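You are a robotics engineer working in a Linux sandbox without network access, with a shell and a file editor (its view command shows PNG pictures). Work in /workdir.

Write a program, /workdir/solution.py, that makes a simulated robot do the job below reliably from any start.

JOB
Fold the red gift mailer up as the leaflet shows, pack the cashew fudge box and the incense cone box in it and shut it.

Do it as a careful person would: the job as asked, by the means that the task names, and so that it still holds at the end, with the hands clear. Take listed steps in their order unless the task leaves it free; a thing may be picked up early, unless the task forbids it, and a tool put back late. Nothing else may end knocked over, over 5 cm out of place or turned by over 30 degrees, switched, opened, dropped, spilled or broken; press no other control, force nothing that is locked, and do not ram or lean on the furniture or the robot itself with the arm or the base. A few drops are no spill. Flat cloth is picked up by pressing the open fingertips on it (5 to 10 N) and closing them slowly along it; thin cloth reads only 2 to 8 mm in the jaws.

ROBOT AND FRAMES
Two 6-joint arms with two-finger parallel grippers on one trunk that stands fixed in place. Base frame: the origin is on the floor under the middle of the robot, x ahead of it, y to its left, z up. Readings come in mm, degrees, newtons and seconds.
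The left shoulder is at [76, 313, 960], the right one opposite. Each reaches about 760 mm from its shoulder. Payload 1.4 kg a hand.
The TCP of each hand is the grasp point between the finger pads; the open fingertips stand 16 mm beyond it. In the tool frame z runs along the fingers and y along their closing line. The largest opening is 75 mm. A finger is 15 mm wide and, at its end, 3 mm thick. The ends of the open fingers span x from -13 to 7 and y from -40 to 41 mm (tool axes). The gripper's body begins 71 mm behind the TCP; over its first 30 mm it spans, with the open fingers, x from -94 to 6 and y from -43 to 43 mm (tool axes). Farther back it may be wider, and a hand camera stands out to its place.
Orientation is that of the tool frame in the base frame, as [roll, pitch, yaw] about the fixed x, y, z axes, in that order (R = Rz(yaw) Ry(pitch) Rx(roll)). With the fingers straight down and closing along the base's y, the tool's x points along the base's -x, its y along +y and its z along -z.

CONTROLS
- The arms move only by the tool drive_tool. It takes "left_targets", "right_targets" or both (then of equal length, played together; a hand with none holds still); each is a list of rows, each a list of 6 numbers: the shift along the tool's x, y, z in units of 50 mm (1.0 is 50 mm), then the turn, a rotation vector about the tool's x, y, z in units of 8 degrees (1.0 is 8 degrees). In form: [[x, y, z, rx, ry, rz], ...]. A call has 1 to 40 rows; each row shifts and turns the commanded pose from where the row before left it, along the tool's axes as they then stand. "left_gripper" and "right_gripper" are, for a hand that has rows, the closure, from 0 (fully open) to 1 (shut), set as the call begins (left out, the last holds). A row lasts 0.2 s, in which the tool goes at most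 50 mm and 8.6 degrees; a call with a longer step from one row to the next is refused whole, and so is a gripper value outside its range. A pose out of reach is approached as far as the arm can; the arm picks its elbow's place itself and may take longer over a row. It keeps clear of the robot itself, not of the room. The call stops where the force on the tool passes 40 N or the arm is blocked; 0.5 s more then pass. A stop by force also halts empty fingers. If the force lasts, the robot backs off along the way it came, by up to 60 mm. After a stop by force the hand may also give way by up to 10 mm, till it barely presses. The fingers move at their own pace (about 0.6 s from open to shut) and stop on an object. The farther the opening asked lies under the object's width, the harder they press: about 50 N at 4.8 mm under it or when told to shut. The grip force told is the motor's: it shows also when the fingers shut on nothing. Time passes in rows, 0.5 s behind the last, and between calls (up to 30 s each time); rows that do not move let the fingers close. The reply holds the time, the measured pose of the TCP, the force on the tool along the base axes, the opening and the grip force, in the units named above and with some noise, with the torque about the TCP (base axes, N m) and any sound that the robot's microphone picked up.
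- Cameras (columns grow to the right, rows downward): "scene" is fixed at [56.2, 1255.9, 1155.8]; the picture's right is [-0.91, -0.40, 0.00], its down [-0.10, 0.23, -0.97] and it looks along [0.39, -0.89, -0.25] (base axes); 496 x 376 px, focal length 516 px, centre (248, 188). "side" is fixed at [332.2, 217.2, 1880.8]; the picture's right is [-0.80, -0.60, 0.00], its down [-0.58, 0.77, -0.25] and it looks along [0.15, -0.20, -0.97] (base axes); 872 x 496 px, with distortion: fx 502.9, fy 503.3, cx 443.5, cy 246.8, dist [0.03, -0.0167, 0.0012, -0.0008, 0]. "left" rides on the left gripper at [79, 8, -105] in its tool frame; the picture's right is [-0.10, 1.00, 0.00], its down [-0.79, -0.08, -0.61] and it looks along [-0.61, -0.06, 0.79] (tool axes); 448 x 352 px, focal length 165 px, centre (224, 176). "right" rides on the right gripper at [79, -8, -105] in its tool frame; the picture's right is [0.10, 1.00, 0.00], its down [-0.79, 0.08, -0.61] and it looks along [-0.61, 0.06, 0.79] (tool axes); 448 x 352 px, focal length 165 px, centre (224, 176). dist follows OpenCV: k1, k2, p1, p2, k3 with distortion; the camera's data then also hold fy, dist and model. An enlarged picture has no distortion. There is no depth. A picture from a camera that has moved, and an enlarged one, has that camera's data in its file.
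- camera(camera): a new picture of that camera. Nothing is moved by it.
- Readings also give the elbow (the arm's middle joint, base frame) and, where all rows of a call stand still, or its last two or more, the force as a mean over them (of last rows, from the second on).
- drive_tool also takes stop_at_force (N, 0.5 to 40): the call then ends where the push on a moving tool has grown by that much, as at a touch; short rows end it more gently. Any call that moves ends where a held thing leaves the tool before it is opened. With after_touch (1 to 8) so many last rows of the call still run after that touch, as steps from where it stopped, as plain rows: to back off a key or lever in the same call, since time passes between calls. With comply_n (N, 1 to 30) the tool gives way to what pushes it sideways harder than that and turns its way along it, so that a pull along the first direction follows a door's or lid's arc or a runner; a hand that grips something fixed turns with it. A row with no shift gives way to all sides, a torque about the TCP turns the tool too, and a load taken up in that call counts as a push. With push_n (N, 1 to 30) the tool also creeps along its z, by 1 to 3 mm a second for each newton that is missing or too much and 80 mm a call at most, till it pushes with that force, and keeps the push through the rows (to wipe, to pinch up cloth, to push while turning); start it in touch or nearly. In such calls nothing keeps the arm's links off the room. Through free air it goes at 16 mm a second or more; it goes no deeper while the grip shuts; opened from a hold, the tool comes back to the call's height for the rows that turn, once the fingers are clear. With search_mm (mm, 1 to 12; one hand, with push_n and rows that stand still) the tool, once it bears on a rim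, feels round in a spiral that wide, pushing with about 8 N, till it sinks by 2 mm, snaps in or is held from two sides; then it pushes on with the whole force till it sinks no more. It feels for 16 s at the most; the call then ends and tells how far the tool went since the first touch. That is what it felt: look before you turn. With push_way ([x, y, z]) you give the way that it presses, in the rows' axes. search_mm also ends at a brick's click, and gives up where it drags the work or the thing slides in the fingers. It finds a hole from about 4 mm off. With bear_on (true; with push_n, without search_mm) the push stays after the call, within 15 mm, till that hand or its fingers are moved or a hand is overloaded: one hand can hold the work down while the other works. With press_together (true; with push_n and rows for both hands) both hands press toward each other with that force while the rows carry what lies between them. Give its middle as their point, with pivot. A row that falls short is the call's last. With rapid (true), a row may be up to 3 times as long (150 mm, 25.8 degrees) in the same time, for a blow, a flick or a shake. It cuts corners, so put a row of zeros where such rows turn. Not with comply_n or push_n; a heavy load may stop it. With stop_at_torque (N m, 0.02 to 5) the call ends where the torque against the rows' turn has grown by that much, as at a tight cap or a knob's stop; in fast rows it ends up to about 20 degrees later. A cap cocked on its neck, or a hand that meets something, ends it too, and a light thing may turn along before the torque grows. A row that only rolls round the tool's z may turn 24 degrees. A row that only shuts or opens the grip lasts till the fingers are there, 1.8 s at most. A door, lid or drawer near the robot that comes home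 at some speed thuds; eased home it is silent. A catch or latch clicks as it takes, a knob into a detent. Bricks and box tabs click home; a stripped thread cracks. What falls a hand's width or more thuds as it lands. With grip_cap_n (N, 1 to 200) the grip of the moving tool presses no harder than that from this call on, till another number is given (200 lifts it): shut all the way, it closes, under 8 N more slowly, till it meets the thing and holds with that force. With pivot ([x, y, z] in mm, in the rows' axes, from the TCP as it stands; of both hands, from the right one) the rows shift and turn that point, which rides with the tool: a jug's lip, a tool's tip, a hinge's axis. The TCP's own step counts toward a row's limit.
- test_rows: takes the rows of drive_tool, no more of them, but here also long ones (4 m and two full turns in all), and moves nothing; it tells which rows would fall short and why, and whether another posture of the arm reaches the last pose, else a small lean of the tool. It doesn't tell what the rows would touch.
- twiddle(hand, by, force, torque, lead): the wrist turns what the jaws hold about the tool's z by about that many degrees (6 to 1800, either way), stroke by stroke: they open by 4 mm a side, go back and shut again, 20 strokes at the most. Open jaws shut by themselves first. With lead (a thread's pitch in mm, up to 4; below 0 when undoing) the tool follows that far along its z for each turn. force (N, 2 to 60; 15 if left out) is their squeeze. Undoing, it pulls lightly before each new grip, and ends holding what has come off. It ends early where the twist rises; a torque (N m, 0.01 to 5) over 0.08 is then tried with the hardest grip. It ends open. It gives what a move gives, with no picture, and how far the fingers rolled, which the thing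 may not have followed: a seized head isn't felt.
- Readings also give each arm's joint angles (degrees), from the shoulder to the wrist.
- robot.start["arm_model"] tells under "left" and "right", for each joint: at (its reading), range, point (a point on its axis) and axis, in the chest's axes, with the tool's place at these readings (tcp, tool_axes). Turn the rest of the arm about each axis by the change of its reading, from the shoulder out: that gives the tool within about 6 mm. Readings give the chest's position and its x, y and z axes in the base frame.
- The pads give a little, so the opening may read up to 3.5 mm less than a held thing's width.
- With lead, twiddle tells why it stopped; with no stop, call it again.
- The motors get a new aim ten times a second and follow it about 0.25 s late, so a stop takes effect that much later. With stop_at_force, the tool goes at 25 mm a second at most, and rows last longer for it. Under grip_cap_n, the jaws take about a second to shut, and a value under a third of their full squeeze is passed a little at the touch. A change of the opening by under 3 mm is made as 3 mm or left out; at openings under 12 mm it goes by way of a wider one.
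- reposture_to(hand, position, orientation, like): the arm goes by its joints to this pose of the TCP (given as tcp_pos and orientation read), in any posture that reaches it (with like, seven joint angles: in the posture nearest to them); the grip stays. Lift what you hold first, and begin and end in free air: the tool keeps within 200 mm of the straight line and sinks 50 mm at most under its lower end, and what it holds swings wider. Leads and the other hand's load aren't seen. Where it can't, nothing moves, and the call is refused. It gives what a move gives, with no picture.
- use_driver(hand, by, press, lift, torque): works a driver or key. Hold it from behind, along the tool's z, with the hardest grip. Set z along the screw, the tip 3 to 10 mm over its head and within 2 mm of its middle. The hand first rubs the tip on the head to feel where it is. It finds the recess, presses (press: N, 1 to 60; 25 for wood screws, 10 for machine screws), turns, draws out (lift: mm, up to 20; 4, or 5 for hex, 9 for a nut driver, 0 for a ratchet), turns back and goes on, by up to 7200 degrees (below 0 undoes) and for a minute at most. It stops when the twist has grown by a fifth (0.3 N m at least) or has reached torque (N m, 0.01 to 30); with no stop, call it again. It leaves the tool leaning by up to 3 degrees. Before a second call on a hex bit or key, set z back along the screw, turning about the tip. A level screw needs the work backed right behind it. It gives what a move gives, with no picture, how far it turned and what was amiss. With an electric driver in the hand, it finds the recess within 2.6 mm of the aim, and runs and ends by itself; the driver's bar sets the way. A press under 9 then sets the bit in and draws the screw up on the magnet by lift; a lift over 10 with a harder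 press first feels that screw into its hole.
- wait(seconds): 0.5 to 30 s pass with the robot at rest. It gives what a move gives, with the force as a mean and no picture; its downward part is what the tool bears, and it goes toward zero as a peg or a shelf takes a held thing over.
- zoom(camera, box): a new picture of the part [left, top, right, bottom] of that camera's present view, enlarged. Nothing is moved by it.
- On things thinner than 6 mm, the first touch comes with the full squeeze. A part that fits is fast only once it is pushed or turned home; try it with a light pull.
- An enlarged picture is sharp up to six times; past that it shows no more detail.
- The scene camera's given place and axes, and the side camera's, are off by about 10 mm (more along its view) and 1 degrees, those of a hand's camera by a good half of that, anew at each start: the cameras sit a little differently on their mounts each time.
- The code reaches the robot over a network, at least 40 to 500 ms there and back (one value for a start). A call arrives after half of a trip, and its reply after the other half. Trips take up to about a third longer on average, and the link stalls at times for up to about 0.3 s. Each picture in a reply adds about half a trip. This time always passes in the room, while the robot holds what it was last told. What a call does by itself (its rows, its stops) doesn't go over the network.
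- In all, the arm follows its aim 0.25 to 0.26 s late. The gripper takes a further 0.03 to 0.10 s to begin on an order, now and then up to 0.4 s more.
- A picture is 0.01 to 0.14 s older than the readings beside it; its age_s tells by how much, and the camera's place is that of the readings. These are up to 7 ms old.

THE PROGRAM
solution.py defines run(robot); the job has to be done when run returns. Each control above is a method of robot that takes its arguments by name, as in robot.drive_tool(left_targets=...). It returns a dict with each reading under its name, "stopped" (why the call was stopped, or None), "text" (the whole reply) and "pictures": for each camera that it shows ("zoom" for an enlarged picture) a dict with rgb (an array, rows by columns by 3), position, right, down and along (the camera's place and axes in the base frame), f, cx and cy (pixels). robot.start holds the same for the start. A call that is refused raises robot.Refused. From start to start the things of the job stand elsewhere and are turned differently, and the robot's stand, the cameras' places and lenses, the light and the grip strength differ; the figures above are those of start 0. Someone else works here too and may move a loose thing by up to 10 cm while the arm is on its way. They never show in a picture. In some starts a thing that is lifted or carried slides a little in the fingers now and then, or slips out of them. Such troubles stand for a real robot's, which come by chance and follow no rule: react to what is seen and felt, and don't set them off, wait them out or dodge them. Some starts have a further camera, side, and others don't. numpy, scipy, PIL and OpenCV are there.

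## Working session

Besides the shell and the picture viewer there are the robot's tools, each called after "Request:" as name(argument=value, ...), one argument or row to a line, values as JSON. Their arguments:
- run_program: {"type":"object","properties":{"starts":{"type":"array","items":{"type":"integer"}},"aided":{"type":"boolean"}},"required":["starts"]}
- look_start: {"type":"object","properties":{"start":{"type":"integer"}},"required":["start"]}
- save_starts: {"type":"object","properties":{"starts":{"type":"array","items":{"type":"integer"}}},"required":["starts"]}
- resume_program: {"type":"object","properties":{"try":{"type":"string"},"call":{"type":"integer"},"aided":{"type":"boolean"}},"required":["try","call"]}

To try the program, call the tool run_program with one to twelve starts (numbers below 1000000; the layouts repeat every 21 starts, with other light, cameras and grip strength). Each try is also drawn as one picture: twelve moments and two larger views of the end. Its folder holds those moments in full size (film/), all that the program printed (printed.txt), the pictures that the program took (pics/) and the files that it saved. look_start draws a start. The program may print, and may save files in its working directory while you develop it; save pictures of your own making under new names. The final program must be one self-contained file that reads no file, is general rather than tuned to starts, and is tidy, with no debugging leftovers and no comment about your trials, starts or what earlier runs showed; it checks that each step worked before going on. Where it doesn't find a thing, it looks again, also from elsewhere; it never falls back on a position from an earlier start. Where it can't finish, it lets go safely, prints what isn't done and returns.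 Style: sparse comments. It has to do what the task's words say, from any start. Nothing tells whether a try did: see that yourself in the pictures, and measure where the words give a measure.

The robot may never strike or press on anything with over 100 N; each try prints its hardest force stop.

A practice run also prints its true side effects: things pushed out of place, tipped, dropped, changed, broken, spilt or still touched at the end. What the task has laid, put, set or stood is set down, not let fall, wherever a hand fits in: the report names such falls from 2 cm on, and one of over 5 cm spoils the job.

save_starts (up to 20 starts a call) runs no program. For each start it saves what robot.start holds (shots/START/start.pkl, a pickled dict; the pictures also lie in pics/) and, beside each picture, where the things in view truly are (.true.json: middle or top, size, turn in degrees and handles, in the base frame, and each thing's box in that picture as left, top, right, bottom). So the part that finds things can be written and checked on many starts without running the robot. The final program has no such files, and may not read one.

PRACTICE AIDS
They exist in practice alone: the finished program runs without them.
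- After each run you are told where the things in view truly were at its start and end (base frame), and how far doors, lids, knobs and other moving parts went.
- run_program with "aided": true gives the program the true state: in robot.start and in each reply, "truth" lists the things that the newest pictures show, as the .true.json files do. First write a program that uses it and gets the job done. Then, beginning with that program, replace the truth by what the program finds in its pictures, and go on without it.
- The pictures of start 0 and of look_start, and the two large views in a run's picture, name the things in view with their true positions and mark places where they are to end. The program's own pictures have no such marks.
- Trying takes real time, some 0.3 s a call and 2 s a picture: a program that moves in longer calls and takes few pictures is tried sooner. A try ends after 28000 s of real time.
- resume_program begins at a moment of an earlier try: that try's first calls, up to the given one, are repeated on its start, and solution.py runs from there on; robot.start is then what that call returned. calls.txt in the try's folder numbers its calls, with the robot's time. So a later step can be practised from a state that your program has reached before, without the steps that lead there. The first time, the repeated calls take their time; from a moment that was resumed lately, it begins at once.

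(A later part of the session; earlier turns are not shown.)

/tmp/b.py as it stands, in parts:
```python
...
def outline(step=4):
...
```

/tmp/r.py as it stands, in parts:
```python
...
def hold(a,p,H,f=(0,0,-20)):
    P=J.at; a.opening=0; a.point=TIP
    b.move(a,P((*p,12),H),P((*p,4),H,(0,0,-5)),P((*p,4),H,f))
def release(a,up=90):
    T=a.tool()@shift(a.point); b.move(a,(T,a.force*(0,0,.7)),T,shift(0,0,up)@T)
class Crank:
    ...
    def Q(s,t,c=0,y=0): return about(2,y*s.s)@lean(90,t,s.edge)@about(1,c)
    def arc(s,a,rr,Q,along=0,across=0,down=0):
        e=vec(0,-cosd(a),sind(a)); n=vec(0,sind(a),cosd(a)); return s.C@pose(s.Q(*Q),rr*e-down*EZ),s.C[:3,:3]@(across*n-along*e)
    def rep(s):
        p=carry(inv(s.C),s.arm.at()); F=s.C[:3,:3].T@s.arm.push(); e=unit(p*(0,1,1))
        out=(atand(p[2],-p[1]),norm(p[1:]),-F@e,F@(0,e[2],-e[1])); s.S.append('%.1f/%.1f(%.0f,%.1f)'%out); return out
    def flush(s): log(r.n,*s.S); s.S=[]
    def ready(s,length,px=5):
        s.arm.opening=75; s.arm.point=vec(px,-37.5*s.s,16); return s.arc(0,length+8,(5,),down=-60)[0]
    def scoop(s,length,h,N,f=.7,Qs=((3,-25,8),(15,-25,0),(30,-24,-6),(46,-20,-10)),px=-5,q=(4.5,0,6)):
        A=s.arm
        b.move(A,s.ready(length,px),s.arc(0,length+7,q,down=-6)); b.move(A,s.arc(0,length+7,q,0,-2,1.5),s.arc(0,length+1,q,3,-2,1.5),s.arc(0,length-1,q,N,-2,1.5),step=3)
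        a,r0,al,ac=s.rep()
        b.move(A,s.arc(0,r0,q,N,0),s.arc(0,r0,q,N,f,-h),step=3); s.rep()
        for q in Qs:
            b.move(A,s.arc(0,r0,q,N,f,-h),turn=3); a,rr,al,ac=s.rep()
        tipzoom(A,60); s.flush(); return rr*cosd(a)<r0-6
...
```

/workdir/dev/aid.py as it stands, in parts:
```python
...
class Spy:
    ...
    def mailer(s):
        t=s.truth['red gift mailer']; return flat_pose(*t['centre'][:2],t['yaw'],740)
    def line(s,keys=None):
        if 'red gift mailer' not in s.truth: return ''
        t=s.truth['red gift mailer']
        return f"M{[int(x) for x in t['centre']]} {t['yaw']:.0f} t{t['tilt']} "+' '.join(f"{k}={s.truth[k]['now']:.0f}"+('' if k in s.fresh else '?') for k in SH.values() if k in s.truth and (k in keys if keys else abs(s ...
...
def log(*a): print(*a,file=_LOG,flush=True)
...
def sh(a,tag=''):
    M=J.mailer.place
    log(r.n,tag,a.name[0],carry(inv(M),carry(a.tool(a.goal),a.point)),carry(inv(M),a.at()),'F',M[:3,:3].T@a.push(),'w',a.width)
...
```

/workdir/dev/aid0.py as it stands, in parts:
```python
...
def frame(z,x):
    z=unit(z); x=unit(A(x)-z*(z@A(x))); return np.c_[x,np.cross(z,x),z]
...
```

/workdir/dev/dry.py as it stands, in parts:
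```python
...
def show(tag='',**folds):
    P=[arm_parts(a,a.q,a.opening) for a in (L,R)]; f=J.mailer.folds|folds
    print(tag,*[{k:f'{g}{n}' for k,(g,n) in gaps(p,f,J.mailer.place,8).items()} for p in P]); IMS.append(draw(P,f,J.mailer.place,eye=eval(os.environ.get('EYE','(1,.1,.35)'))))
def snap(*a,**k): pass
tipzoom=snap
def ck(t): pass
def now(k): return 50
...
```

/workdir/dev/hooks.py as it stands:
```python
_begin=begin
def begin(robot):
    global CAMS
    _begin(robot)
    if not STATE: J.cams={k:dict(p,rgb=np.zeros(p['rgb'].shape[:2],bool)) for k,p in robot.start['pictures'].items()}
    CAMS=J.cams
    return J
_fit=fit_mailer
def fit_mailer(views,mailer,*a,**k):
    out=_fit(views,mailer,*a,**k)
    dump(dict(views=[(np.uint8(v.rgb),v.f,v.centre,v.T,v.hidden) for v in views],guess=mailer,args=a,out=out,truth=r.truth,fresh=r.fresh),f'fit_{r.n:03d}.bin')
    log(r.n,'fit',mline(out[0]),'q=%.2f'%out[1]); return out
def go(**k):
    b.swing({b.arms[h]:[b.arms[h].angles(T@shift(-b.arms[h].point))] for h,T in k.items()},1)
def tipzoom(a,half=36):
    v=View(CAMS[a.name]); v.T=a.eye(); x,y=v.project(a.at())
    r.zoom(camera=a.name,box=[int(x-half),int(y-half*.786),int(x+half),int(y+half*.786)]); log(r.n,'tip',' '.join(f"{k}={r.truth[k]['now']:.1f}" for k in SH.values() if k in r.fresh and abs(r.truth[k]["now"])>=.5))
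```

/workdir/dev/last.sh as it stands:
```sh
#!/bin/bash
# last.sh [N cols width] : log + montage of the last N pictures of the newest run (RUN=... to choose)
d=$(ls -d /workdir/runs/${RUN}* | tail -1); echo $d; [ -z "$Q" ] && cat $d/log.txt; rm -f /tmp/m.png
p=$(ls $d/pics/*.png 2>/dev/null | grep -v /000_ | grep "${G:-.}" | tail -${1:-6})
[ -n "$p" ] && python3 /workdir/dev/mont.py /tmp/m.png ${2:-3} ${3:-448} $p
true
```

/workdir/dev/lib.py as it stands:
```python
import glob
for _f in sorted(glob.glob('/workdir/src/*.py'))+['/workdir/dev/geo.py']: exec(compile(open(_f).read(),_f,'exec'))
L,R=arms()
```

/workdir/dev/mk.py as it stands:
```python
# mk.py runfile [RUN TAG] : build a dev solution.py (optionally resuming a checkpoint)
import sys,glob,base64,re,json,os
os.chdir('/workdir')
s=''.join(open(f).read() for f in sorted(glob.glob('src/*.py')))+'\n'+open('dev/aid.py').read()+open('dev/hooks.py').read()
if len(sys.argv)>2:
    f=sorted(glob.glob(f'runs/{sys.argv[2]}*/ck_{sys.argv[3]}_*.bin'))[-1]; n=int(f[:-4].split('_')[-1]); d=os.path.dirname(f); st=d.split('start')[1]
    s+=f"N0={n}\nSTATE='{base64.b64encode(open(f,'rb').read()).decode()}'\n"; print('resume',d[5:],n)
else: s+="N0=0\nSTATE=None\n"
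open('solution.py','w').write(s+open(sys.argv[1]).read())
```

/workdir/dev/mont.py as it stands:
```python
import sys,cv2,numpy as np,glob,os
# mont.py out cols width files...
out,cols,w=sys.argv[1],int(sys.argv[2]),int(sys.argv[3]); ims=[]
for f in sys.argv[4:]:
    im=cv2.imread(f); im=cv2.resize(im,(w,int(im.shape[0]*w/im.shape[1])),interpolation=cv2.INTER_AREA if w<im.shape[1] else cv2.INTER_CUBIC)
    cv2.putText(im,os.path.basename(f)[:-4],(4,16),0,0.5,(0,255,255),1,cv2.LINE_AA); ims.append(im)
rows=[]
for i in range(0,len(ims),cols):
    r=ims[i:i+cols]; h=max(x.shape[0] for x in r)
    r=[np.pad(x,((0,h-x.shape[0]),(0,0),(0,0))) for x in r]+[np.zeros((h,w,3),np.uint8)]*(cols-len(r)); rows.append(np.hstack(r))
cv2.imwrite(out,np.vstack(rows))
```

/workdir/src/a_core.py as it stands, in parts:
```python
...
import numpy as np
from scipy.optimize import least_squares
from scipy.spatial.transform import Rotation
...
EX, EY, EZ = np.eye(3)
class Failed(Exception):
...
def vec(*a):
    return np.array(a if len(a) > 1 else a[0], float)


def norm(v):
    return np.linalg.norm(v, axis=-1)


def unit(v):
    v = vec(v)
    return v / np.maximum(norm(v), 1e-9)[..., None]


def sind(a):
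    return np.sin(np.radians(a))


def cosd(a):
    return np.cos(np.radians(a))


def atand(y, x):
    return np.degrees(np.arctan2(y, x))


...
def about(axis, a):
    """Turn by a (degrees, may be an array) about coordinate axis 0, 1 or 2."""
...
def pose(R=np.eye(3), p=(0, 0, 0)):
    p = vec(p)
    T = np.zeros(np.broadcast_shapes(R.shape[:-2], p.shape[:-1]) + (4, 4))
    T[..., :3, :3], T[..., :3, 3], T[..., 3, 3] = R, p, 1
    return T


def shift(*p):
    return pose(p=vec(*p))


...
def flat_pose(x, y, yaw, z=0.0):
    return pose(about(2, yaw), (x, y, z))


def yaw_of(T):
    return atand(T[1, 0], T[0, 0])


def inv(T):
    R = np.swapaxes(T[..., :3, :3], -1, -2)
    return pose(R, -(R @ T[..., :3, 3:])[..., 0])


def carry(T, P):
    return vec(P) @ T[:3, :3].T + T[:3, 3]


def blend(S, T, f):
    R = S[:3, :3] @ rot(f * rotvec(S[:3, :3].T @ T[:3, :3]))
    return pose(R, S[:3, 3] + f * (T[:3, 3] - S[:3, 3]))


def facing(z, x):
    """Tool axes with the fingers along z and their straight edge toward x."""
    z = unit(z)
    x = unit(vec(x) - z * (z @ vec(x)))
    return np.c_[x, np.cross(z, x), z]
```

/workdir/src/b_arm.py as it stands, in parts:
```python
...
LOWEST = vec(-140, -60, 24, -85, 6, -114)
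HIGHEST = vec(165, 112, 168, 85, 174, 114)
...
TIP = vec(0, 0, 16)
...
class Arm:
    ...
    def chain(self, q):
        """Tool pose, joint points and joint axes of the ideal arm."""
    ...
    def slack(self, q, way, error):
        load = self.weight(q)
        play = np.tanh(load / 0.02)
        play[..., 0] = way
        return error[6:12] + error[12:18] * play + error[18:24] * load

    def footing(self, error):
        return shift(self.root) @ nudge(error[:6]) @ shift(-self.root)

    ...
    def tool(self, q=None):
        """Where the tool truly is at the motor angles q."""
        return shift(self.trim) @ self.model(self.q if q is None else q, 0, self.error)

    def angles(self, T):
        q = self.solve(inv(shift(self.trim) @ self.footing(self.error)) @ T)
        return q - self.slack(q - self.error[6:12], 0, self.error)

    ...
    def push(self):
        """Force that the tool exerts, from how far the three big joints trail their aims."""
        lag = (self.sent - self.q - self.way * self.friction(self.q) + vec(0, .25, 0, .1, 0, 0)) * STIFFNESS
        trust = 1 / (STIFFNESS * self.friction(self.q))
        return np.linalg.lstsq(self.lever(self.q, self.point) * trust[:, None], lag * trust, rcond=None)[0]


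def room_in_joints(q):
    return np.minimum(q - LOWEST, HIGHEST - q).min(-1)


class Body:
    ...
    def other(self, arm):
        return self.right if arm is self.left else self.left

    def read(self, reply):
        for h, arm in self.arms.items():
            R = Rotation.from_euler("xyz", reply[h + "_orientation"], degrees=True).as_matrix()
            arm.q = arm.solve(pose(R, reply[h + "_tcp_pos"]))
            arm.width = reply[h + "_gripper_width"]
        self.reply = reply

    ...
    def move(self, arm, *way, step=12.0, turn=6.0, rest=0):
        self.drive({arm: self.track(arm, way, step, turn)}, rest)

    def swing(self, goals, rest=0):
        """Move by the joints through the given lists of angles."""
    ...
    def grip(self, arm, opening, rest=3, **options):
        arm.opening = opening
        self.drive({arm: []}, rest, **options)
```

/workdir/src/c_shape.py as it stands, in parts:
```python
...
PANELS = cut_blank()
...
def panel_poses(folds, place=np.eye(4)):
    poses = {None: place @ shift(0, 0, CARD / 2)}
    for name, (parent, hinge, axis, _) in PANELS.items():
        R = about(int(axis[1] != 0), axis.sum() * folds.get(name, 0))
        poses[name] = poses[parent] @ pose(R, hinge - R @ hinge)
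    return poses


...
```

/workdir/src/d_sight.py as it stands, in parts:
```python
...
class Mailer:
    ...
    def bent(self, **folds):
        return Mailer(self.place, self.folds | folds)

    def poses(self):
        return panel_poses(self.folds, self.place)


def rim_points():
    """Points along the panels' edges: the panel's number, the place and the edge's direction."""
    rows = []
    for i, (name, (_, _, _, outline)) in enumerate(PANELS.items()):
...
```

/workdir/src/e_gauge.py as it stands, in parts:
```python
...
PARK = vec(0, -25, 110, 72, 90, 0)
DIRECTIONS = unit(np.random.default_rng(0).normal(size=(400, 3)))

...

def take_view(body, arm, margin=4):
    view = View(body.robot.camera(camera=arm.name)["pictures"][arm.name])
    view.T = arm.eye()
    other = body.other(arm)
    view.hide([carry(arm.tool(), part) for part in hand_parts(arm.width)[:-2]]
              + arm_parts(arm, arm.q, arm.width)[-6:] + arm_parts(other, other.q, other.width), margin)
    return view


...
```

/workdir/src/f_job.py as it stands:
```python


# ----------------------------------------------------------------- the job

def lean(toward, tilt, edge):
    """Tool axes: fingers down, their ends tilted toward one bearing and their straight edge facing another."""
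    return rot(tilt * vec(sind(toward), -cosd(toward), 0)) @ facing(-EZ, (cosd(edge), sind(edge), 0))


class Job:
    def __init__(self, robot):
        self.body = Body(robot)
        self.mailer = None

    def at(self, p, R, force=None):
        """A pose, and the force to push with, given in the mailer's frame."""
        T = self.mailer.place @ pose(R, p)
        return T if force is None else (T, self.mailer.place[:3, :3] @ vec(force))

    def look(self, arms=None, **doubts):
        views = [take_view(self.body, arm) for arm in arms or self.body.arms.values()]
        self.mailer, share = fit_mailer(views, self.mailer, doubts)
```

```bash
cd /workdir && grep -n "gap_between\|DIRECTIONS" src/*.py dev/*.py | head; python3 - <<'E'
s=open('/workdir/src/e_gauge.py').read()
a=s.index("DIRECTIONS ="); b=s.index("def take_view")
open('/workdir/src/e_gauge.py','w').write(s[:a]+"\n\n"+s[b:])
E
cat > src/c_space.py <<'E'


# -------------------------------------------------------------- free space

def panel_dots(outline, cell=5):
    (x0, y0, _), (x1, y1, _) = outline.min(0), outline.max(0)
    inside = [(x, y, 0) for x in np.arange(x0, x1, cell) for y in np.arange(y0, y1, cell)
              if cv2.pointPolygonTest(np.float32(outline[:, :2]), (x, y), False) > 0]
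    rim = [np.linspace(a, b, int(norm(b - a) / cell) + 2)[1:] for a, b in zip(outline, np.roll(outline, -1, 0))]
    return np.concatenate([inside] + rim)


PANEL_DOTS = {name: panel_dots(panel[3]) for name, panel in PANELS.items()}
BEAM = vec([(-80, -405, 700), (157, 405, 895)])


def hand_balls(opening):
    """Balls (x, y, z, radius) that cover a hand, in the tool's frame."""
    fingers = [(13, -8, 3, 3.5), (4, -17, 4.5, 5), (-7, -26, 6, 6), (-19, -41, 10, 7.5), (-33, -64, 16, 10),
               (-51, -96, 22, 13)]
    balls = [(x, s * (opening + thick) / 2, z, r) for z, back, thick, r in fingers for s in (-1, 1)
             for x in np.linspace(back + r, 8 - r, int((7 - back) / r / 1.5) + 1)]
    balls += [(x, y, -71, 14) for x in np.linspace(-83, -5, 5) for y in (-31, 0, 31)]
    balls += [(x, 0, -117, 13) for x in (0, 18, 36, 54)] + [(-44, 0, z, 33) for z in (-110, -140, -170)]
    return vec(balls + [(85, 0, -115, 27), (-80, 0, -93, 17)])


def arm_balls(arm, q, opening=None):
    """Centres and radii of balls that cover an arm, for one posture or many."""
    T, P, X = arm.chain(q + arm.slack(q, 0, arm.error))
    P, X = np.moveaxis(P, -2, 0), np.moveaxis(X, -2, 0)
    hand = hand_balls(arm.opening if opening is None else opening)
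    swivel = arm.side * X[4]
    rods = [(P[4] + 45 * swivel, P[4] + 72 * swivel, 38, 2), (P[4] + 45 * swivel, P[3], 28, 3),
            (P[3] - 14 * X[3], P[3] + 14 * X[3], 39, 2), (P[2], (P[1] + P[2]) / 2, 45, 4),
            (P[3], P[2] + 60 * np.cross(unit(P[3] - P[2]), X[2]), 34, 8)]
    links = np.concatenate([np.linspace(a, b, n, axis=-2) for a, b, _, n in rods], -2)
    centres = np.concatenate([hand[:, :3] @ np.swapaxes(T[..., :3, :3], -1, -2) + T[..., None, :3, 3], links], -2)
    return carry(arm.footing(arm.error), centres), np.r_[hand[:, 3], [r for _, _, r, n in rods for _ in range(n)]]


class Space:
    """How far an arm stays from the mailer, the other arm, the trunk, the table and what stands on it."""

    CELL = 8
    FAR = 660

    def __init__(self, arm, other, mailer):
        self.arm = arm
        self.table = mailer.place[2, 3]
        self.corner = vec(-40, -640, self.table - 16)
        cells = self.corner + self.CELL * np.moveaxis(np.indices((106, 180, 72), np.float32), 0, -1)
        free = np.ones(cells.shape[:3], bool)
        free[self.index(mailer.dots(), free)] = False
        for centre, radius in zip(*arm_balls(other, other.goal)):
            near = tuple(slice(max(i - 7, 0), i + 8) for i in self.index(centre, free))
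            free[near] &= norm(cells[near] - centre) > radius + 10
        self.field = np.minimum(distance_transform_edt(free, self.CELL), norm(cells - np.clip(cells, *BEAM)) - 10)

    def index(self, P, grid):
        cell = np.clip(np.rint((P - self.corner) / self.CELL), 0, vec(grid.shape) - 1)
        return tuple(np.moveaxis(cell.astype(int), -1, 0))

    def clearance(self, q):
        P, radius = arm_balls(self.arm, q)
        things = np.minimum(P[..., 2] - self.table - 22, self.FAR + 20 - P[..., 0])
        return (np.minimum(self.field[self.index(P, self.field)], things) - radius).min(-1)

    def route(self, start, end, margin=24):
        """A short way through the joints' space, as a list of stops."""
        rng = np.random.default_rng(0)
        size = vec(8, 7, 6, 4, 3, 1.5)
        ends = self.clearance(vec(start, end)) - 4
        best, via = np.inf, np.linspace(start, end, 4)[1:3]
        for spread in (0, 50, 120, 200, 120, 60, 200, 100, 40, 25):
            jump = rng.normal(size=(80, 1, 6)) + 0.6 * rng.normal(size=(80, 2, 6))
            vias = np.clip(via + spread * jump[:80 if spread else 1] / size, LOWEST + 2, HIGHEST - 2)
            stops = np.concatenate([0 * vias[:, :1] + start, vias, 0 * vias[:, :1] + end], 1)
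            q = np.linspace(stops[:, :-1], stops[:, 1:], 15, axis=2).reshape(len(stops), -1, 6)
            need = np.minimum(ends[0] + 0.1 * norm((q - start) * size), ends[1] + 0.1 * norm((q - end) * size))
            lack = np.maximum(np.minimum(need, margin) - self.clearance(q), 0)
            cost = norm(np.diff(stops, axis=1) * size).sum(1) + 60 * lack.max(1) + 10 * lack.sum(1)
            k = cost.argmin()
            if cost[k] < best:
                best, via, worst = cost[k], vias[k], lack[k].max()
            if worst == 0 and spread < 100:
                break
        if worst > 0.7 * margin:
            raise Failed(f"no free way for the {self.arm.name} arm")
        return [*via, end]
E
python3 - <<'E'
import re
p='/workdir/src/a_core.py'; s=open(p).read()
s=s.replace("from scipy.optimize","from scipy.ndimage import distance_transform_edt\nfrom scipy.optimize"); open(p,'w').write(s)
p='/workdir/src/d_sight.py'; s=open(p).read()
s=s.replace("""        return panel_poses(self.folds, self.place)
""","""        return panel_poses(self.folds, self.place)

    def dots(self, names=PANELS):
        poses = self.poses()
        return np.concatenate([carry(poses[name], PANEL_DOTS[name]) for name in names])
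"""); open(p,'w').write(s)
E
cat src/f_job.py | tail -4; cat >> src/f_job.py <<'E'

    def travel(self, arm, T):
        """Bring the arm's working point to a pose through free air."""
        end = arm.angles(T @ shift(-arm.point))
        if room_in_joints(end) < -3:
            raise Failed(f"a place is beyond the {arm.name} arm's reach")
        self.body.swing({arm: Space(arm, self.body.other(arm), self.mailer).route(arm.goal, end)}, rest=1)
E
cat >> dev/geo.py <<'E'
from scipy.spatial import cKDTree
def leans(toward,tilt,edge):
    G=np.array(np.meshgrid(toward,tilt,edge,indexing='ij')).reshape(3,-1).T
    return G,np.array([lean(*g) for g in G])
def rate(arm,T,opening,dots,others=(),skip=0,table=740):
    """per tool pose: joint room, card gap, arm gap, beam gap, table gap. skip: ignore finger balls with radius<=skip"""
    q=arm.angles(T); P,rad=arm_balls(arm,q,opening); k=rad>skip
    card=(cKDTree(dots).query(P[...,k,:],distance_upper_bound=90)[0].clip(0,90)-rad[k]-1.5).min(-1)
    gap=np.full(card.shape,99.)
    for O,ro in others:
        for o,r_ in zip(O,ro): gap=np.minimum(gap,(norm(P-o)-rad-r_).min(-1))
    return np.stack([room_in_joints(q),card,gap,(norm(P-np.clip(P,*BEAM))-rad).min(-1),(P[...,2]-rad-table)[...,rad>8].min(-1)],-1)
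def top(G,S,need=(12,15,35,25,15),n=5):
    sc=(S-need).min(-1)
    for i in np.argsort(-sc)[:n]: print(G[i],S[i].round(),'score %.0f'%sc[i])
E
cat > /tmp/s.py <<'E'
exec(open('/workdir/dev/lib.py').read())
for M in (flat_pose(420,190,-5,740),flat_pose(420,150,-25,740)):
  for F in (0,75):
    m=Mailer(M,dict(F=F)); dots=np.concatenate([m.bent(B=a,lid=9).dots([k for k in PANELS if k!='base']) for a in (100,120,137)])
    T=M@pose(lean(-90,35,180)@about(1,-25),(-50,61.5+220*cosd(143),220*sind(143)))@shift(5,-17,-16); oth=[arm_balls(L,L.angles(T),35)]
    print(yaw_of(M),'F',F)
    for p in ((-40,-45),(-90,-45),(-90,-20),(-135,0)):
        G,Rs=leans(np.arange(-30,121,15),np.arange(20,66,7.5),np.arange(120,331,15))
        S=rate(R,M@pose(Rs,(*p,4))@shift(-TIP),0,dots,oth,7); print(p,end=' '); top(G,S,n=1)
E
time python3 /tmp/s.py
```

```text
src/e_gauge.py:6:DIRECTIONS = unit(np.random.default_rng(0).normal(size=(400, 3)))
src/e_gauge.py:9:def gap_between(parts, others):
src/e_gauge.py:10:    low = vec([(p @ DIRECTIONS.T).min(0) for p in parts])
src/e_gauge.py:11:    high = vec([(p @ DIRECTIONS.T).max(0) for p in others])

    def look(self, arms=None, **doubts):
        views = [take_view(self.body, arm) for arm in arms or self.body.arms.values()]
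        self.mailer, share = fit_mailer(views, self.mailer, doubts)
-5.0 F 0
(-40, -45) [ 90.  65. 195.] [44.  2. 46. 83.  1.] score -14
(-90, -45) [ 45.  50. 120.] [-5.  6. 15.  7.  7.] score -20
(-90, -20) [ 60.  65. 150.] [21. -4. 19.  7. -1.] score -19
(-135, 0) [ 15.  20. 315.] [ 5. -1. 14.  9. 28.] score -21
-5.0 F 75
(-40, -45) [ 90.  65. 180.] [43. -2. 49. 80. -1.] score -17
(-90, -45) [ 60.  65. 150.] [17. -4. 30.  5. -1.] score -20
(-90, -20) [ 60.   57.5 135. ] [  8. -10.   8.  21.  -7.] score -27
(-135, 0) [ 15.  20. 315.] [ 5. -1. 14.  9. 28.] score -21
-25.000000000000004 F 0
(-40, -45) [ 90.  65. 195.] [24.  2. 32. 52.  1.] score -14
(-90, -45) [105.  65. 195.] [ 29. -10.  21.  31.  -1.] score -25
(-90, -20) [ 60.  50. 135.] [-10.   1.  11.   3.   7.] score -24
(-135, 0) [ 45.  20. 300.] [-15. -11.   7.  28.  58.] score -28
-25.000000000000004 F 75
(-40, -45) [ 90.  65. 180.] [22. -2. 37. 54. -1.] score -17
(-90, -45) [105.  65. 195.] [ 29. -10.  21.  31.  -1.] score -25
(-90, -20) [ 60.  50. 135.] [-10. -12.  11.   3.   7.] score -27
(-135, 0) [ 45.  20. 300.] [-15. -11.   7.  28.  58.] score -28
real	0m14.934s
user	0m11.556s
sys	0m3.516s
```

```bash
cd /workdir && cat > /tmp/s.py <<'E'
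exec(open('/workdir/dev/lib.py').read())
for M in (flat_pose(432,187,-4,740),flat_pose(410,190,-20,740),flat_pose(410,120,-20,740)):
    m=Mailer(M,dict(F=75)); dots=m.dots([k for k in PANELS if k!='base']); print(M[:2,3],yaw_of(M))
    for p in ((-30,15),(0,15),(0,35)):
        G,Rs=leans(np.arange(30,121,15),np.arange(20,50,5),np.arange(135,226,15))
        S=rate(R,M@pose(Rs,(*p,4))@shift(-TIP),0,dots,(),7); print(p,end=' '); top(G,S,n=1)
    for U in (0,40):
      for c in (-20,-35,-50):
        A=vec(45,70,90,110,130,143)
        T=np.array([M@pose(lean(-90,90-a,180)@about(1,c),(U,61.5+215*cosd(a),215*sind(a)))@shift(-TIP) for a in A])
        q=L.angles(T); print(U,c,room_in_joints(q).round(),np.minimum(q-LOWEST,HIGHEST-q).argmin(1)+1,end=' | pose2 ')
        T=np.array([flat_pose(400,y,w,740)@pose(lean(-90,15,180)@about(1,c),(U,61.5+215*cosd(75),215*sind(75)))@shift(-TIP) for y,w in((170,-90),(280,-90),(280,-70))])
        print(room_in_joints(L.angles(T)).round())
E
python3 /tmp/s.py
```

```text
[432. 187.] -4.0
(-30, 15) [ 30  30 180] [22. 27. 99. 62. 35.] score 10
(0, 15) [ 30  35 180] [25. 23. 99. 64. 33.] score 8
(0, 35) [ 30  40 165] [31. 28. 99. 67. 29.] score 13
0 -20 [ 10.  28.  30.  23.   4. -27.] [4 4 4 4 4 4] | pose2 [-49. -44. -30.]
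0 -35 [30. 52. 52. 46. 32. 15.] [5 4 4 4 4 4] | pose2 [-37. -43. -27.]
0 -50 [26. 39. 38. 44. 28. 17.] [5 3 3 3 5 5] | pose2 [-26. -41. -16.]
40 -20 [  7.  26.  27.  20.  -2. -32.] [4 4 4 4 4 3] | pose2 [-55. -44. -36.]
40 -35 [30. 51. 51. 46. 33. 16.] [5 4 4 4 4 4] | pose2 [-39. -39. -23.]
40 -50 [28. 46. 46. 52. 30. 19.] [5 3 3 5 5 5] | pose2 [-22. -34.  -9.]
[410. 190.] -20.0
(-30, 15) [ 30  35 180] [22. 23. 99. 61. 33.] score 8
(0, 15) [ 30  35 180] [19. 23. 99. 58. 33.] score 7
(0, 35) [ 45  40 180] [34. 27. 99. 70. 29.] score 12
0 -20 [-26.  17.  30.  34.  27.  15.] [4 4 4 4 4 4] | pose2 [-49. -44. -30.]
0 -35 [11. 40. 51. 51. 36. 23.] [4 4 4 3 5 5] | pose2 [-37. -43. -27.]
0 -50 [22. 43. 38. 33. 34. 21.] [5 5 3 3 3 5] | pose2 [-26. -41. -16.]
40 -20 [-35.  14.  28.  31.  25.  13.] [3 4 4 4 4 4] | pose2 [-55. -44. -36.]
40 -35 [10. 40. 51. 56. 37. 24.] [4 4 4 4 5 5] | pose2 [-39. -39. -23.]
40 -50 [23. 46. 46. 40. 37. 24.] [5 5 3 3 5 5] | pose2 [-22. -34.  -9.]
[410. 120.] -20.0
(-30, 15) [ 30  20 180] [33. 36. 99. 77. 39.] score 21
(0, 15) [ 30  25 180] [38. 31. 99. 81. 37.] score 16
(0, 35) [ 45  25 180] [36. 39. 99. 79. 37.] score 22
0 -20 [-1. 24. 30. 27. 12. -7.] [4 4 4 4 4 4] | pose2 [-49. -44. -30.]
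0 -35 [29. 48. 52. 50. 34. 23.] [5 4 4 4 5 5] | pose2 [-37. -43. -27.]
0 -50 [24. 45. 40. 42. 31. 19.] [5 3 3 3 5 5] | pose2 [-26. -41. -16.]
40 -20 [-14.  20.  26.  23.   8. -19.] [4 4 4 4 4 4] | pose2 [-55. -44. -36.]
40 -35 [30. 47. 51. 50. 35. 23.] [5 4 4 4 5 5] | pose2 [-39. -39. -23.]
40 -50 [26. 53. 48. 50. 33. 21.] [5 3 3 3 5 5] | pose2 [-22. -34.  -9.]
```

```bash
cd /workdir && cat >> dev/y1.py <<'E'
def on(panel,p,Rm):
    return J.mailer.poses()[panel]@pose(Rm,p)
def grab(a,T,opening=45,back=55):
    a.opening=opening; a.point=TIP; J.travel(a,T@shift(0,0,-back)); b.move(a,T,step=8); b.grip(a,0,4); log(r.n,'grab',a.width)
def letgo(a,opening=40,back=55):
    b.grip(a,opening); b.move(a,a.tool(a.goal)@shift(a.point)@shift(0,0,-back))
def tow(a,M1):
    M0=J.mailer.place; G=inv(M0)@a.tool(a.goal)@shift(a.point)
    b.move(a,*[blend(M0,M1,f)@G for f in np.linspace(0,1,7)[1:]],step=10,turn=5); J.mailer.place=M1
def park(a):
    b.swing({a:Space(a,b.other(a),J.mailer).route(a.goal,PARK)})
E
cat dev/y1.py > /tmp/r.py; cat >> /tmp/r.py <<'E'
def run(robot):
    begin(robot)
    P=J.at; U=-20; k=Crank(L,(U,61.5),-90,180); H=lean(30,32,180)
    J.travel(L,k.ready(239.3,-5)); J.travel(R,P((-30,15,70),H)); J.look(F=5); hold(R,(-30,15),H,(0,3,-20)); ck('Bheld')
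    k.scoop(239.3,12,5,.6); show('scoop')
    for w in ((8,236,(50,-20,-8),2,1.5),(20,230,(52,-25,-3),1.5,2),(35,222,(50,-30),1,2),(45,216,(37,-38),0,1)):
        b.move(L,k.arc(*w),step=8,turn=3); k.rep(); k.flush(); tipzoom(L,150)
        if now('B')<3: return
    b.grip(L,0,5); L.point=TIP; a,rr,_,_=k.rep(); k.flush(); sh(L); tipzoom(L,150)
    release(R,70); J.mailer.folds['B']=55; park(R); ck('Bpinch')
    way=lambda A,f:[k.arc(a,rr,(90-a-f*a/25,-38),f*1.5*sind(a),-f*1.5*cosd(a)) for a in A]
    b.move(L,*way((60,70,80,90,100),1),step=10); k.rep(); k.flush(); snap(0,0,80,200)
    b.move(L,*way(np.linspace(110,144,5),1),step=10); show('143',B=137,lid=9); k.rep(); k.flush(); tipzoom(L,150); snap(0,0,80,200)
    b.move(L,*way(np.linspace(135,76,9),0)); letgo(L); J.mailer.folds['B']=74; J.look(F=5,B=15,lid=5,tuck=5); log(r.line()); ck('B')
    grab(L,on('F',(-35,-61.5-42,0),facing((0,1,0),(-1,0,0)))); show('F')
    tow(L,flat_pose(400,290,-88,J.mailer.place[2,3])); show('tow'); letgo(L); J.look(F=5,B=5); snap(0,0,80,250); log(r.line()); ck('P2')
E
python3 dev/mk.py /tmp/r.py 036 F && time python3 dev/dry.py
```

```text
resume 036_start28 105
scoop {'tuck': '4f0'} {'table': '0f0', 'base': '-1f0'}
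143 {'tuck': '-6f1'} {}
F {'F': '-2f0'} {}
tow {'F': '-2f0'} {}
dry ok
real	0m4.375s
user	0m4.145s
sys	0m0.383s
```

Request:
resume_program(
  try="036_start28",
  call=105,
  aided=true,
)

```text
start 28: the program ran to its end; ended at 323 s after 44 calls; force stops 0; side effects: none; picture: runs/037_start28/film.png
truly, at the start (base frame, mm): red gift mailer middle [498.0, 224.0, 741.0], turned -60.0 degrees; cashew fudge box middle [391.0, -28.0, 753.0], turned 169.0 degrees; red gift mailer inside top [502.0, 226.0, 743.0], turned -60.0 degrees; incense cone box middle [376.0, -120.0, 752.0], turned 174.0 degrees; red gift mailer left front ear middle [355.0, 288.0, 741.0], turned to -0.0 degrees (shut 90.0, open 0.0); red gift mailer front wall middle [418.0, 177.0, 741.0], turned to 0.0 degrees (shut 90.0, open 0.0); red gift mailer left outer wall middle [431.0, 341.0, 741.0], turned to 0.0 degrees (shut 90.0, open 0.0); red gift mailer left wall top middle [413.0, 371.0, 741.0], turned to 0.0 degrees (shut 90.0, open 0.0); red gift mailer left inner wall middle [396.0, 400.0, 741.0], turned to 0.0 degrees (shut 90.0, open 0.0); red gift mailer left back ear middle [514.0, 380.0, 741.0], turned to 0.0 degrees (shut 90.0, open 0.0); red gift mailer right front ear middle [483.0, 67.0, 741.0], turned to -0.0 degrees (shut 90.0, open 0.0); red gift mailer back wall middle [579.0, 270.0, 741.0], turned to -0.0 degrees (shut 90.0, open 0.0); red gift mailer right outer wall middle [566.0, 107.0, 741.0], turned to 0.0 degrees (shut 90.0, open 0.0); red gift mailer right wall top middle [583.0, 77.0, 741.0], turned to 0.0 degrees (shut 90.0, open 0.0); gold gift tray middle [384.0, -72.0, 746.0], turned 171.0 degrees; red gift mailer left lid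 wing middle [601.0, 416.0, 741.0], turned to 0.0 degrees (shut 90.0, open 0.0)
truly, at the end (base frame, mm): red gift mailer middle [400.0, 290.0, 742.0], turned -87.0 degrees; cashew fudge box middle [391.0, -28.0, 753.0], turned 169.0 degrees; red gift mailer inside top [404.0, 291.0, 743.0], turned -87.0 degrees; incense cone box middle [376.0, -120.0, 752.0], turned 174.0 degrees; red gift mailer front wall middle [333.0, 287.0, 772.0], turned to 80.2 degrees (shut 90.0, open 0.0); red gift mailer left front ear middle [326.0, 415.0, 771.0], turned to -4.0 degrees (shut 90.0, open 0.0); red gift mailer left outer wall middle [394.0, 425.0, 742.0], turned to -0.0 degrees (shut 90.0, open 0.0); red gift mailer right front ear middle [337.0, 160.0, 771.0], turned to -4.0 degrees (shut 90.0, open 0.0); red gift mailer left wall top middle [393.0, 460.0, 742.0], turned to 0.2 degrees (shut 90.0, open 0.0); red gift mailer back wall middle [489.0, 294.0, 758.0], turned to 31.0 degrees (shut 90.0, open 0.0); red gift mailer left back ear middle [482.0, 422.0, 757.0], turned to 0.0 degrees (shut 90.0, open 0.0); red gift mailer right outer wall middle [406.0, 156.0, 742.0], turned to 0.4 degrees (shut 90.0, open 0.0); red gift mailer left inner wall middle [391.0, 494.0, 742.0], turned to -0.0 degrees (shut 90.0, open 0.0); red gift mailer lid middle [537.0, 297.0, 830.0], turned to 38.2 degrees (shut 90.0, open 0.0); red gift mailer left lid wing middle [532.0, 412.0, 831.0], turned to 0.0 degrees (shut 90.0, open 0.0); red gift mailer right wall top middle [408.0, 121.0, 742.0], turned to 0.0 degrees (shut 90.0, open 0.0)
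truly, parts that move: red gift mailer left front ear turns from 90 (shut) to 0 (open) degrees: -0 at the start, -15 to -0 on the way, -4 at the end; red gift mailer front wall turns from 90 (shut) to 0 (open) degrees: 0 at the start, 0 to 142.5 on the way, 80.2 at the end; red gift mailer left outer wall turns from 90 (shut) to 0 (open) degrees: 0 at the start, 0 to 0.1 on the way, -0 at the end; red gift mailer left wall top turns from 90 (shut) to 0 (open) degrees: 0 at the start, 0 to 0.2 on the way, 0.2 at the end; red gift mailer left inner wall turns from 90 (shut) to 0 (open) degrees: 0 at the start, 0 to 0 on the way, -0 at the end; red gift mailer left back ear turns from 90 (shut) to 0 (open) degrees: 0 at the start, 0 to 0 on the way, 0 at the end; red gift mailer right front ear turns from 90 (shut) to 0 (open) degrees: -0 at the start, -15 to -0 on the way, -4 at the end; red gift mailer back wall turns from 90 (shut) to 0 (open) degrees: -0 at the start, -0 to 73.5 on the way, 31 at the end
```

```bash
cd /workdir && G=zoom dev/last.sh 4 4 380
```

```text
/workdir/runs/037_start28
109 fit [432.1 190.3 740.3] -3.8 F=81 q=0.81
== ck Bheld 110 11s
118 tip F=80.2 B=4.6 lid=4.3 tuck=0.8 earFL=-4.0
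118 -0.3/238.4(5,-2.1) 3.1/238.4(5,-0.6) 3.5/239.4(5,-0.9) 3.3/238.5(5,0.9) 3.1/239.5(5,2.2) 3.7/226.1(3,2.5)
119 9.9/227.4(0,1.4)
120 tip F=80.2 B=7.8 lid=6.4 tuck=1.5 earFL=-4.0
121 21.7/223.1(-0,1.5)
122 tip F=80.2 B=14.0 lid=11.3 tuck=3.1 earFL=-4.0
123 35.6/222.1(1,2.0)
124 tip F=80.2 B=25.9 lid=13.0 tuck=3.6 earFL=-4.0
125 45.9/218.8(1,0.2)
126 tip F=80.2 B=36.7 lid=12.6 tuck=3.6 earFL=-4.0
127 54.7/214.6(-0,1.5)
127  l [-23.  180.2 174.3] [-21.9 183.3 176.7] F [-0.2 -1.2  0.9] w 2.2
128 tip F=80.2 B=47.4 lid=11.4 tuck=-4.5 earFL=-4.0
== ck Bpinch 130 68s
131 101.0/216.0(1,-0.7)
132 snap F=80 B=74 lid=15 tuck=14 earFL=-4
133 143.5/214.0(1,1.5)
134 tip F=79.4 B=70.3 lid=83.4 tuck=-2.5 earFL=-4.0 earFR=-4.0
135 snap F=79 B=70 lid=83 tuck=-2 earFL=-4 earFR=-4
140 fit [431.4 160.9 740.3] -3.5 F=83 B=34 lid=40 q=0.87
M[428, 158, 741] -4 t0 F=79 B=34 lid=39 earFL=-4 earFR=-4?
== ck B 140 109s
143 grab 2.6
148 fit [402.  292.4 740.3] -87.1 F=85 B=29 lid=40 q=0.80
149 snap F=80 B=31 lid=38 earFL=-4 earFR=-4
M[400, 290, 742] -87 t0 F=80 B=31 lid=38 earFL=-4 earFR=-4
== ck P2 149 141s
```

View /tmp/m.png

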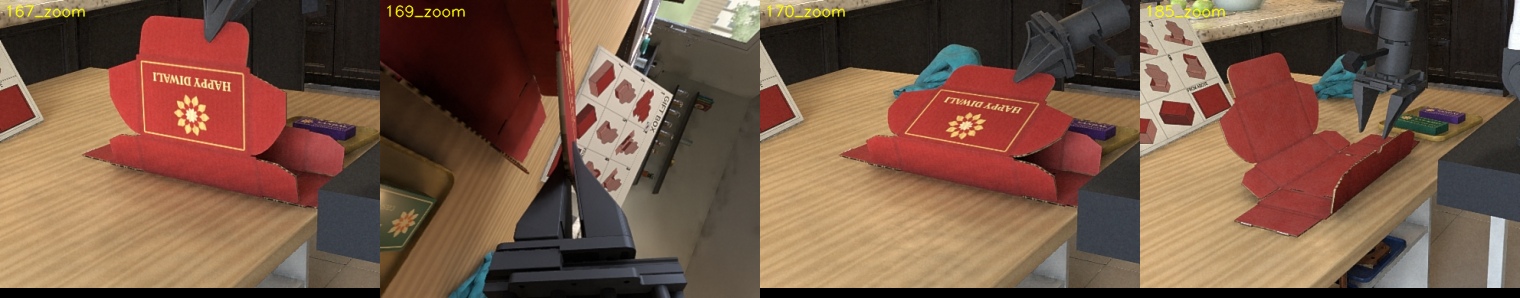

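```bash
cd /workdir
cat >> dev/y1.py <<'E'
def crease(name,v=0,u=0):
    parent,h,ax,_=PANELS[name]; return J.mailer.poses()[parent]@pose(np.c_[ax,np.cross(EZ,ax),EZ],h+(u,v,0))
def arcp(C,a,rr,Q,f=0):
    return pose(J.mailer.place[:3,:3]@Q,carry(C,rr*vec(0,cosd(a),sind(a)))),C[:3,:3]@vec(0,-sind(a),cosd(a))*f
def arcr(C,A):
    p=carry(inv(C),A.at()); F=C[:3,:3].T@A.push(); e=unit(p*(0,1,1)); log(r.n,'arc %.1f/%.1f x%.0f (%.1f,%.1f)'%(atand(p[2],p[1])%360,norm(p[1:]),p[0],-F@e,F@(0,-e[2],e[1])))
E
cat dev/y1.py > /tmp/r.py; cat >> /tmp/r.py <<'E'
def run(robot):
    begin(robot)
    P=J.at; H=lean(150,35,-90); R.opening=0; J.mailer.folds['F']=80
    C=crease('earFL',-61.5-22); Q=lambda a:lean(0,45,-90)@about(1,np.interp(a,(0,120),(-35,0)))
    L.opening=0; L.point=TIP; J.travel(L,arcp(C,-25,85,Q(0))[0]); J.travel(R,P((85,-10,70),H)); J.look(F=5); hold(R,(85,-10),H)
    C=crease('earFL',-61.5-22)
    b.move(L,arcp(C,-30,50,Q(0))); show('start'); a0=-20
    for top,n in ((85,0),(85,0),(85,20),(140,0),(165,0)):
        b.move(L,*[arcp(C,a,45,Q(a),2) for a in np.linspace(a0,top,9)],step=6); arcr(C,L); tipzoom(L,120); show('top',earFL=top+10)
        if n: r.wait(seconds=n)
        a0=15; b.move(L,*[arcp(C,a,45,Q(a)) for a in np.linspace(top,a0,7)],step=10); tipzoom(L,120)
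    b.move(L,arcp(C,15,100,Q(0))); r.wait(seconds=20); snap(-90,-50,30,90); ck('ear')
    T=on('F',(-65,-61.5-38,0),facing((0,1,0),(-1,0,0))); L.opening=75
    J.travel(L,T@shift(0,0,-70)@shift(inv(T)[:3,:3]@C[:3,:3]@vec(0,45,12)))
    log(r.line())
E
python3 dev/mk.py /tmp/r.py 037 P2 && python3 dev/dry.py
```

```text
resume 037_start28 149
travel:894<run:1029 room 2 l6 | arms 46 cam BEAM | table 26 cam
start {} {'table': '0f0', 'base': '-2f0'}
top {'earFL': '2f0'} {'table': '0f0', 'base': '-2f0'}
top {'earFL': '2f0'} {'table': '0f0', 'base': '-2f0'}
top {'earFL': '2f0'} {'table': '0f0', 'base': '-2f0'}
top {'earFL': '0f0'} {'table': '0f0', 'base': '-2f0'}
top {'F': '2f0', 'earFL': '-1f0'} {'table': '0f0', 'base': '-2f0'}
dry ok
```

```bash
cd /workdir && python3 - <<'E'
s=open('/tmp/r.py').read(); a=s.index("    T=on('F',(-65"); s=s[:a]+"    log(r.line())\n"; s=s.replace("(140,0),(165,0)","(125,0),(145,0),(170,0)"); open('/tmp/r.py','w').write(s)
E
python3 dev/mk.py /tmp/r.py 037 P2
```

```text
resume 037_start28 149
```

Request:
resume_program(
  try="037_start28",
  call=149,
  aided=true,
)

```text
start 28: the program ran to its end; ended at 426 s after 34 calls; force stops 0; side effects: gift box is still touched; picture: runs/038_start28/film.png
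truly, at the start (base frame, mm): red gift mailer middle [498.0, 224.0, 741.0], turned -60.0 degrees; cashew fudge box middle [391.0, -28.0, 753.0], turned 169.0 degrees; red gift mailer inside top [502.0, 226.0, 743.0], turned -60.0 degrees; incense cone box middle [376.0, -120.0, 752.0], turned 174.0 degrees; red gift mailer left front ear middle [355.0, 288.0, 741.0], turned to -0.0 degrees (shut 90.0, open 0.0); red gift mailer front wall middle [418.0, 177.0, 741.0], turned to 0.0 degrees (shut 90.0, open 0.0); red gift mailer left outer wall middle [431.0, 341.0, 741.0], turned to 0.0 degrees (shut 90.0, open 0.0); red gift mailer left wall top middle [413.0, 371.0, 741.0], turned to 0.0 degrees (shut 90.0, open 0.0); red gift mailer left inner wall middle [396.0, 400.0, 741.0], turned to 0.0 degrees (shut 90.0, open 0.0); red gift mailer left back ear middle [514.0, 380.0, 741.0], turned to 0.0 degrees (shut 90.0, open 0.0); red gift mailer right front ear middle [483.0, 67.0, 741.0], turned to -0.0 degrees (shut 90.0, open 0.0); red gift mailer back wall middle [579.0, 270.0, 741.0], turned to -0.0 degrees (shut 90.0, open 0.0); red gift mailer right outer wall middle [566.0, 107.0, 741.0], turned to 0.0 degrees (shut 90.0, open 0.0); red gift mailer right wall top middle [583.0, 77.0, 741.0], turned to 0.0 degrees (shut 90.0, open 0.0); gold gift tray middle [384.0, -72.0, 746.0], turned 171.0 degrees; red gift mailer left lid wing middle [601.0, 416.0, 741.0], turned to 0.0 degrees (shut 90.0, open 0.0)
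truly, at the end (base frame, mm): red gift mailer middle [400.0, 291.0, 741.0], turned -87.0 degrees; cashew fudge box middle [391.0, -28.0, 753.0], turned 169.0 degrees; red gift mailer inside top [404.0, 291.0, 743.0], turned -87.0 degrees; incense cone box middle [376.0, -120.0, 752.0], turned 174.0 degrees; red gift mailer right outer wall middle [407.0, 156.0, 742.0], turned to 0.4 degrees (shut 90.0, open 0.0); red gift mailer left inner wall middle [391.0, 495.0, 742.0], turned to -0.0 degrees (shut 90.0, open 0.0); red gift mailer right front ear middle [330.0, 160.0, 768.0], turned to -4.0 degrees (shut 90.0, open 0.0); red gift mailer left wall top middle [393.0, 461.0, 742.0], turned to 0.2 degrees (shut 90.0, open 0.0); red gift mailer right wall top middle [408.0, 121.0, 742.0], turned to 0.0 degrees (shut 90.0, open 0.0); red gift mailer left outer wall middle [394.0, 426.0, 742.0], turned to -0.0 degrees (shut 90.0, open 0.0); red gift mailer left front ear middle [346.0, 387.0, 781.0], turned to 92.9 degrees (shut 90.0, open 0.0); red gift mailer front wall middle [325.0, 287.0, 769.0], turned to 63.5 degrees (shut 90.0, open 0.0); red gift mailer right inner wall middle [410.0, 87.0, 742.0], turned to -0.0 degrees (shut 90.0, open 0.0); red gift mailer right back ear middle [494.0, 168.0, 757.0], turned to 0.0 degrees (shut 90.0, open 0.0); red gift mailer back wall middle [489.0, 295.0, 758.0], turned to 31.0 degrees (shut 90.0, open 0.0); red gift mailer left back ear middle [482.0, 422.0, 757.0], turned to 0.0 degrees (shut 90.0, open 0.0)
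truly, parts that move: red gift mailer left front ear turns from 90 (shut) to 0 (open) degrees: -0 at the start, -4 to 172 on the way, 92.9 at the end; red gift mailer front wall turns from 90 (shut) to 0 (open) degrees: 0 at the start, 0 to 81.6 on the way, 63.5 at the end; red gift mailer left outer wall turns from 90 (shut) to 0 (open) degrees: 0 at the start, 0 to 0.1 on the way, -0 at the end; red gift mailer left wall top turns from 90 (shut) to 0 (open) degrees: 0 at the start, 0 to 0.2 on the way, 0.2 at the end; red gift mailer left inner wall turns from 90 (shut) to 0 (open) degrees: 0 at the start, 0 to 0 on the way, -0 at the end; red gift mailer left back ear turns from 90 (shut) to 0 (open) degrees: 0 at the start, 0 to 0 on the way, 0 at the end; red gift mailer right front ear turns from 90 (shut) to 0 (open) degrees: -0 at the start, -4 to -0 on the way, -4 at the end; red gift mailer back wall turns from 90 (shut) to 0 (open) degrees: -0 at the start, -0 to 73.5 on the way, 31 at the end
```

```bash
cd /workdir && G=zoom dev/last.sh 4 4 380
```

```text
/workdir/runs/038_start28
153 fit [402.1 291.3 740.3] -87.6 F=76 B=29 lid=40 q=0.75
156 arc 89.5/47.7 x-2 (0.6,1.1)
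157 tip F=78.6 B=31.0 earFL=96.8 earFR=-4.0
159 tip F=77.4 B=31.0 earFL=47.7 earFR=-4.0
160 arc 88.6/46.8 x-3 (0.3,1.6)
161 tip F=76.7 B=31.0 earFL=95.7 earFR=-4.0
163 tip F=76.4 B=31.0 earFL=50.2 earFR=-4.0
164 arc 88.4/46.6 x-3 (0.6,2.2)
165 tip F=76.0 B=31.0 earFL=95.3 earFR=-4.0
168 tip F=75.6 B=31.0 earFL=55.0 earFR=-4.0
169 arc 130.6/44.0 x-4 (-0.2,2.2)
170 tip F=72.0 B=31.0 earFL=137.4 earFR=-4.0
172 tip F=72.0 B=31.0 earFL=70.4 earFR=-4.0
173 arc 154.6/46.3 x-5 (0.1,1.2)
174 tip F=70.4 B=31.0 earFL=160.8 earFR=-4.0
176 tip F=70.4 B=31.0 earFL=82.7 earFR=-4.0
177 arc 174.9/45.6 x-4 (-1.6,2.7)
178 tip F=54.4 B=31.0 earFL=172.0 earFR=-4.0
180 tip F=63.5 B=31.0 earFL=92.9 earFR=-4.0
183 snap F=64 B=31 earFL=93 earFR=-4
== ck ear 183 150s
M[400, 291, 741] -87 t0 F=64 B=31 lid=38? earFL=93 earFR=-4
```

```bash
cd /workdir
python3 - <<'E'
s=open('/tmp/r.py').read(); a=s.index("    for top,n in")
s=s[:a]+'''    for top,n,reps in ((85,0,1),(85,0,4),(85,0,6),(85,1,1),(85,2,1),(85,4,1)):
        for i in range(reps):
            b.move(L,*[arcp(C,a,45,Q(a),1.5) for a in np.linspace(a0,top,5)],step=16)
            if n: tipzoom(L,120)
            for k in range(n): r.wait(seconds=30)
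            a0=15; b.move(L,*[arcp(C,a,45,Q(a)) for a in np.linspace(top,a0,4)[1:]],step=20)
        log(n,reps,b.reply['clock'],round(time.time()-r.t0)); tipzoom(L,120)
    r.wait(seconds=30); tipzoom(L,120); r.wait(seconds=30); tipzoom(L,120)
'''
open('/tmp/r.py','w').write(s)
E
python3 dev/mk.py /tmp/r.py 037 P2
```

```text
resume 037_start28 149
```

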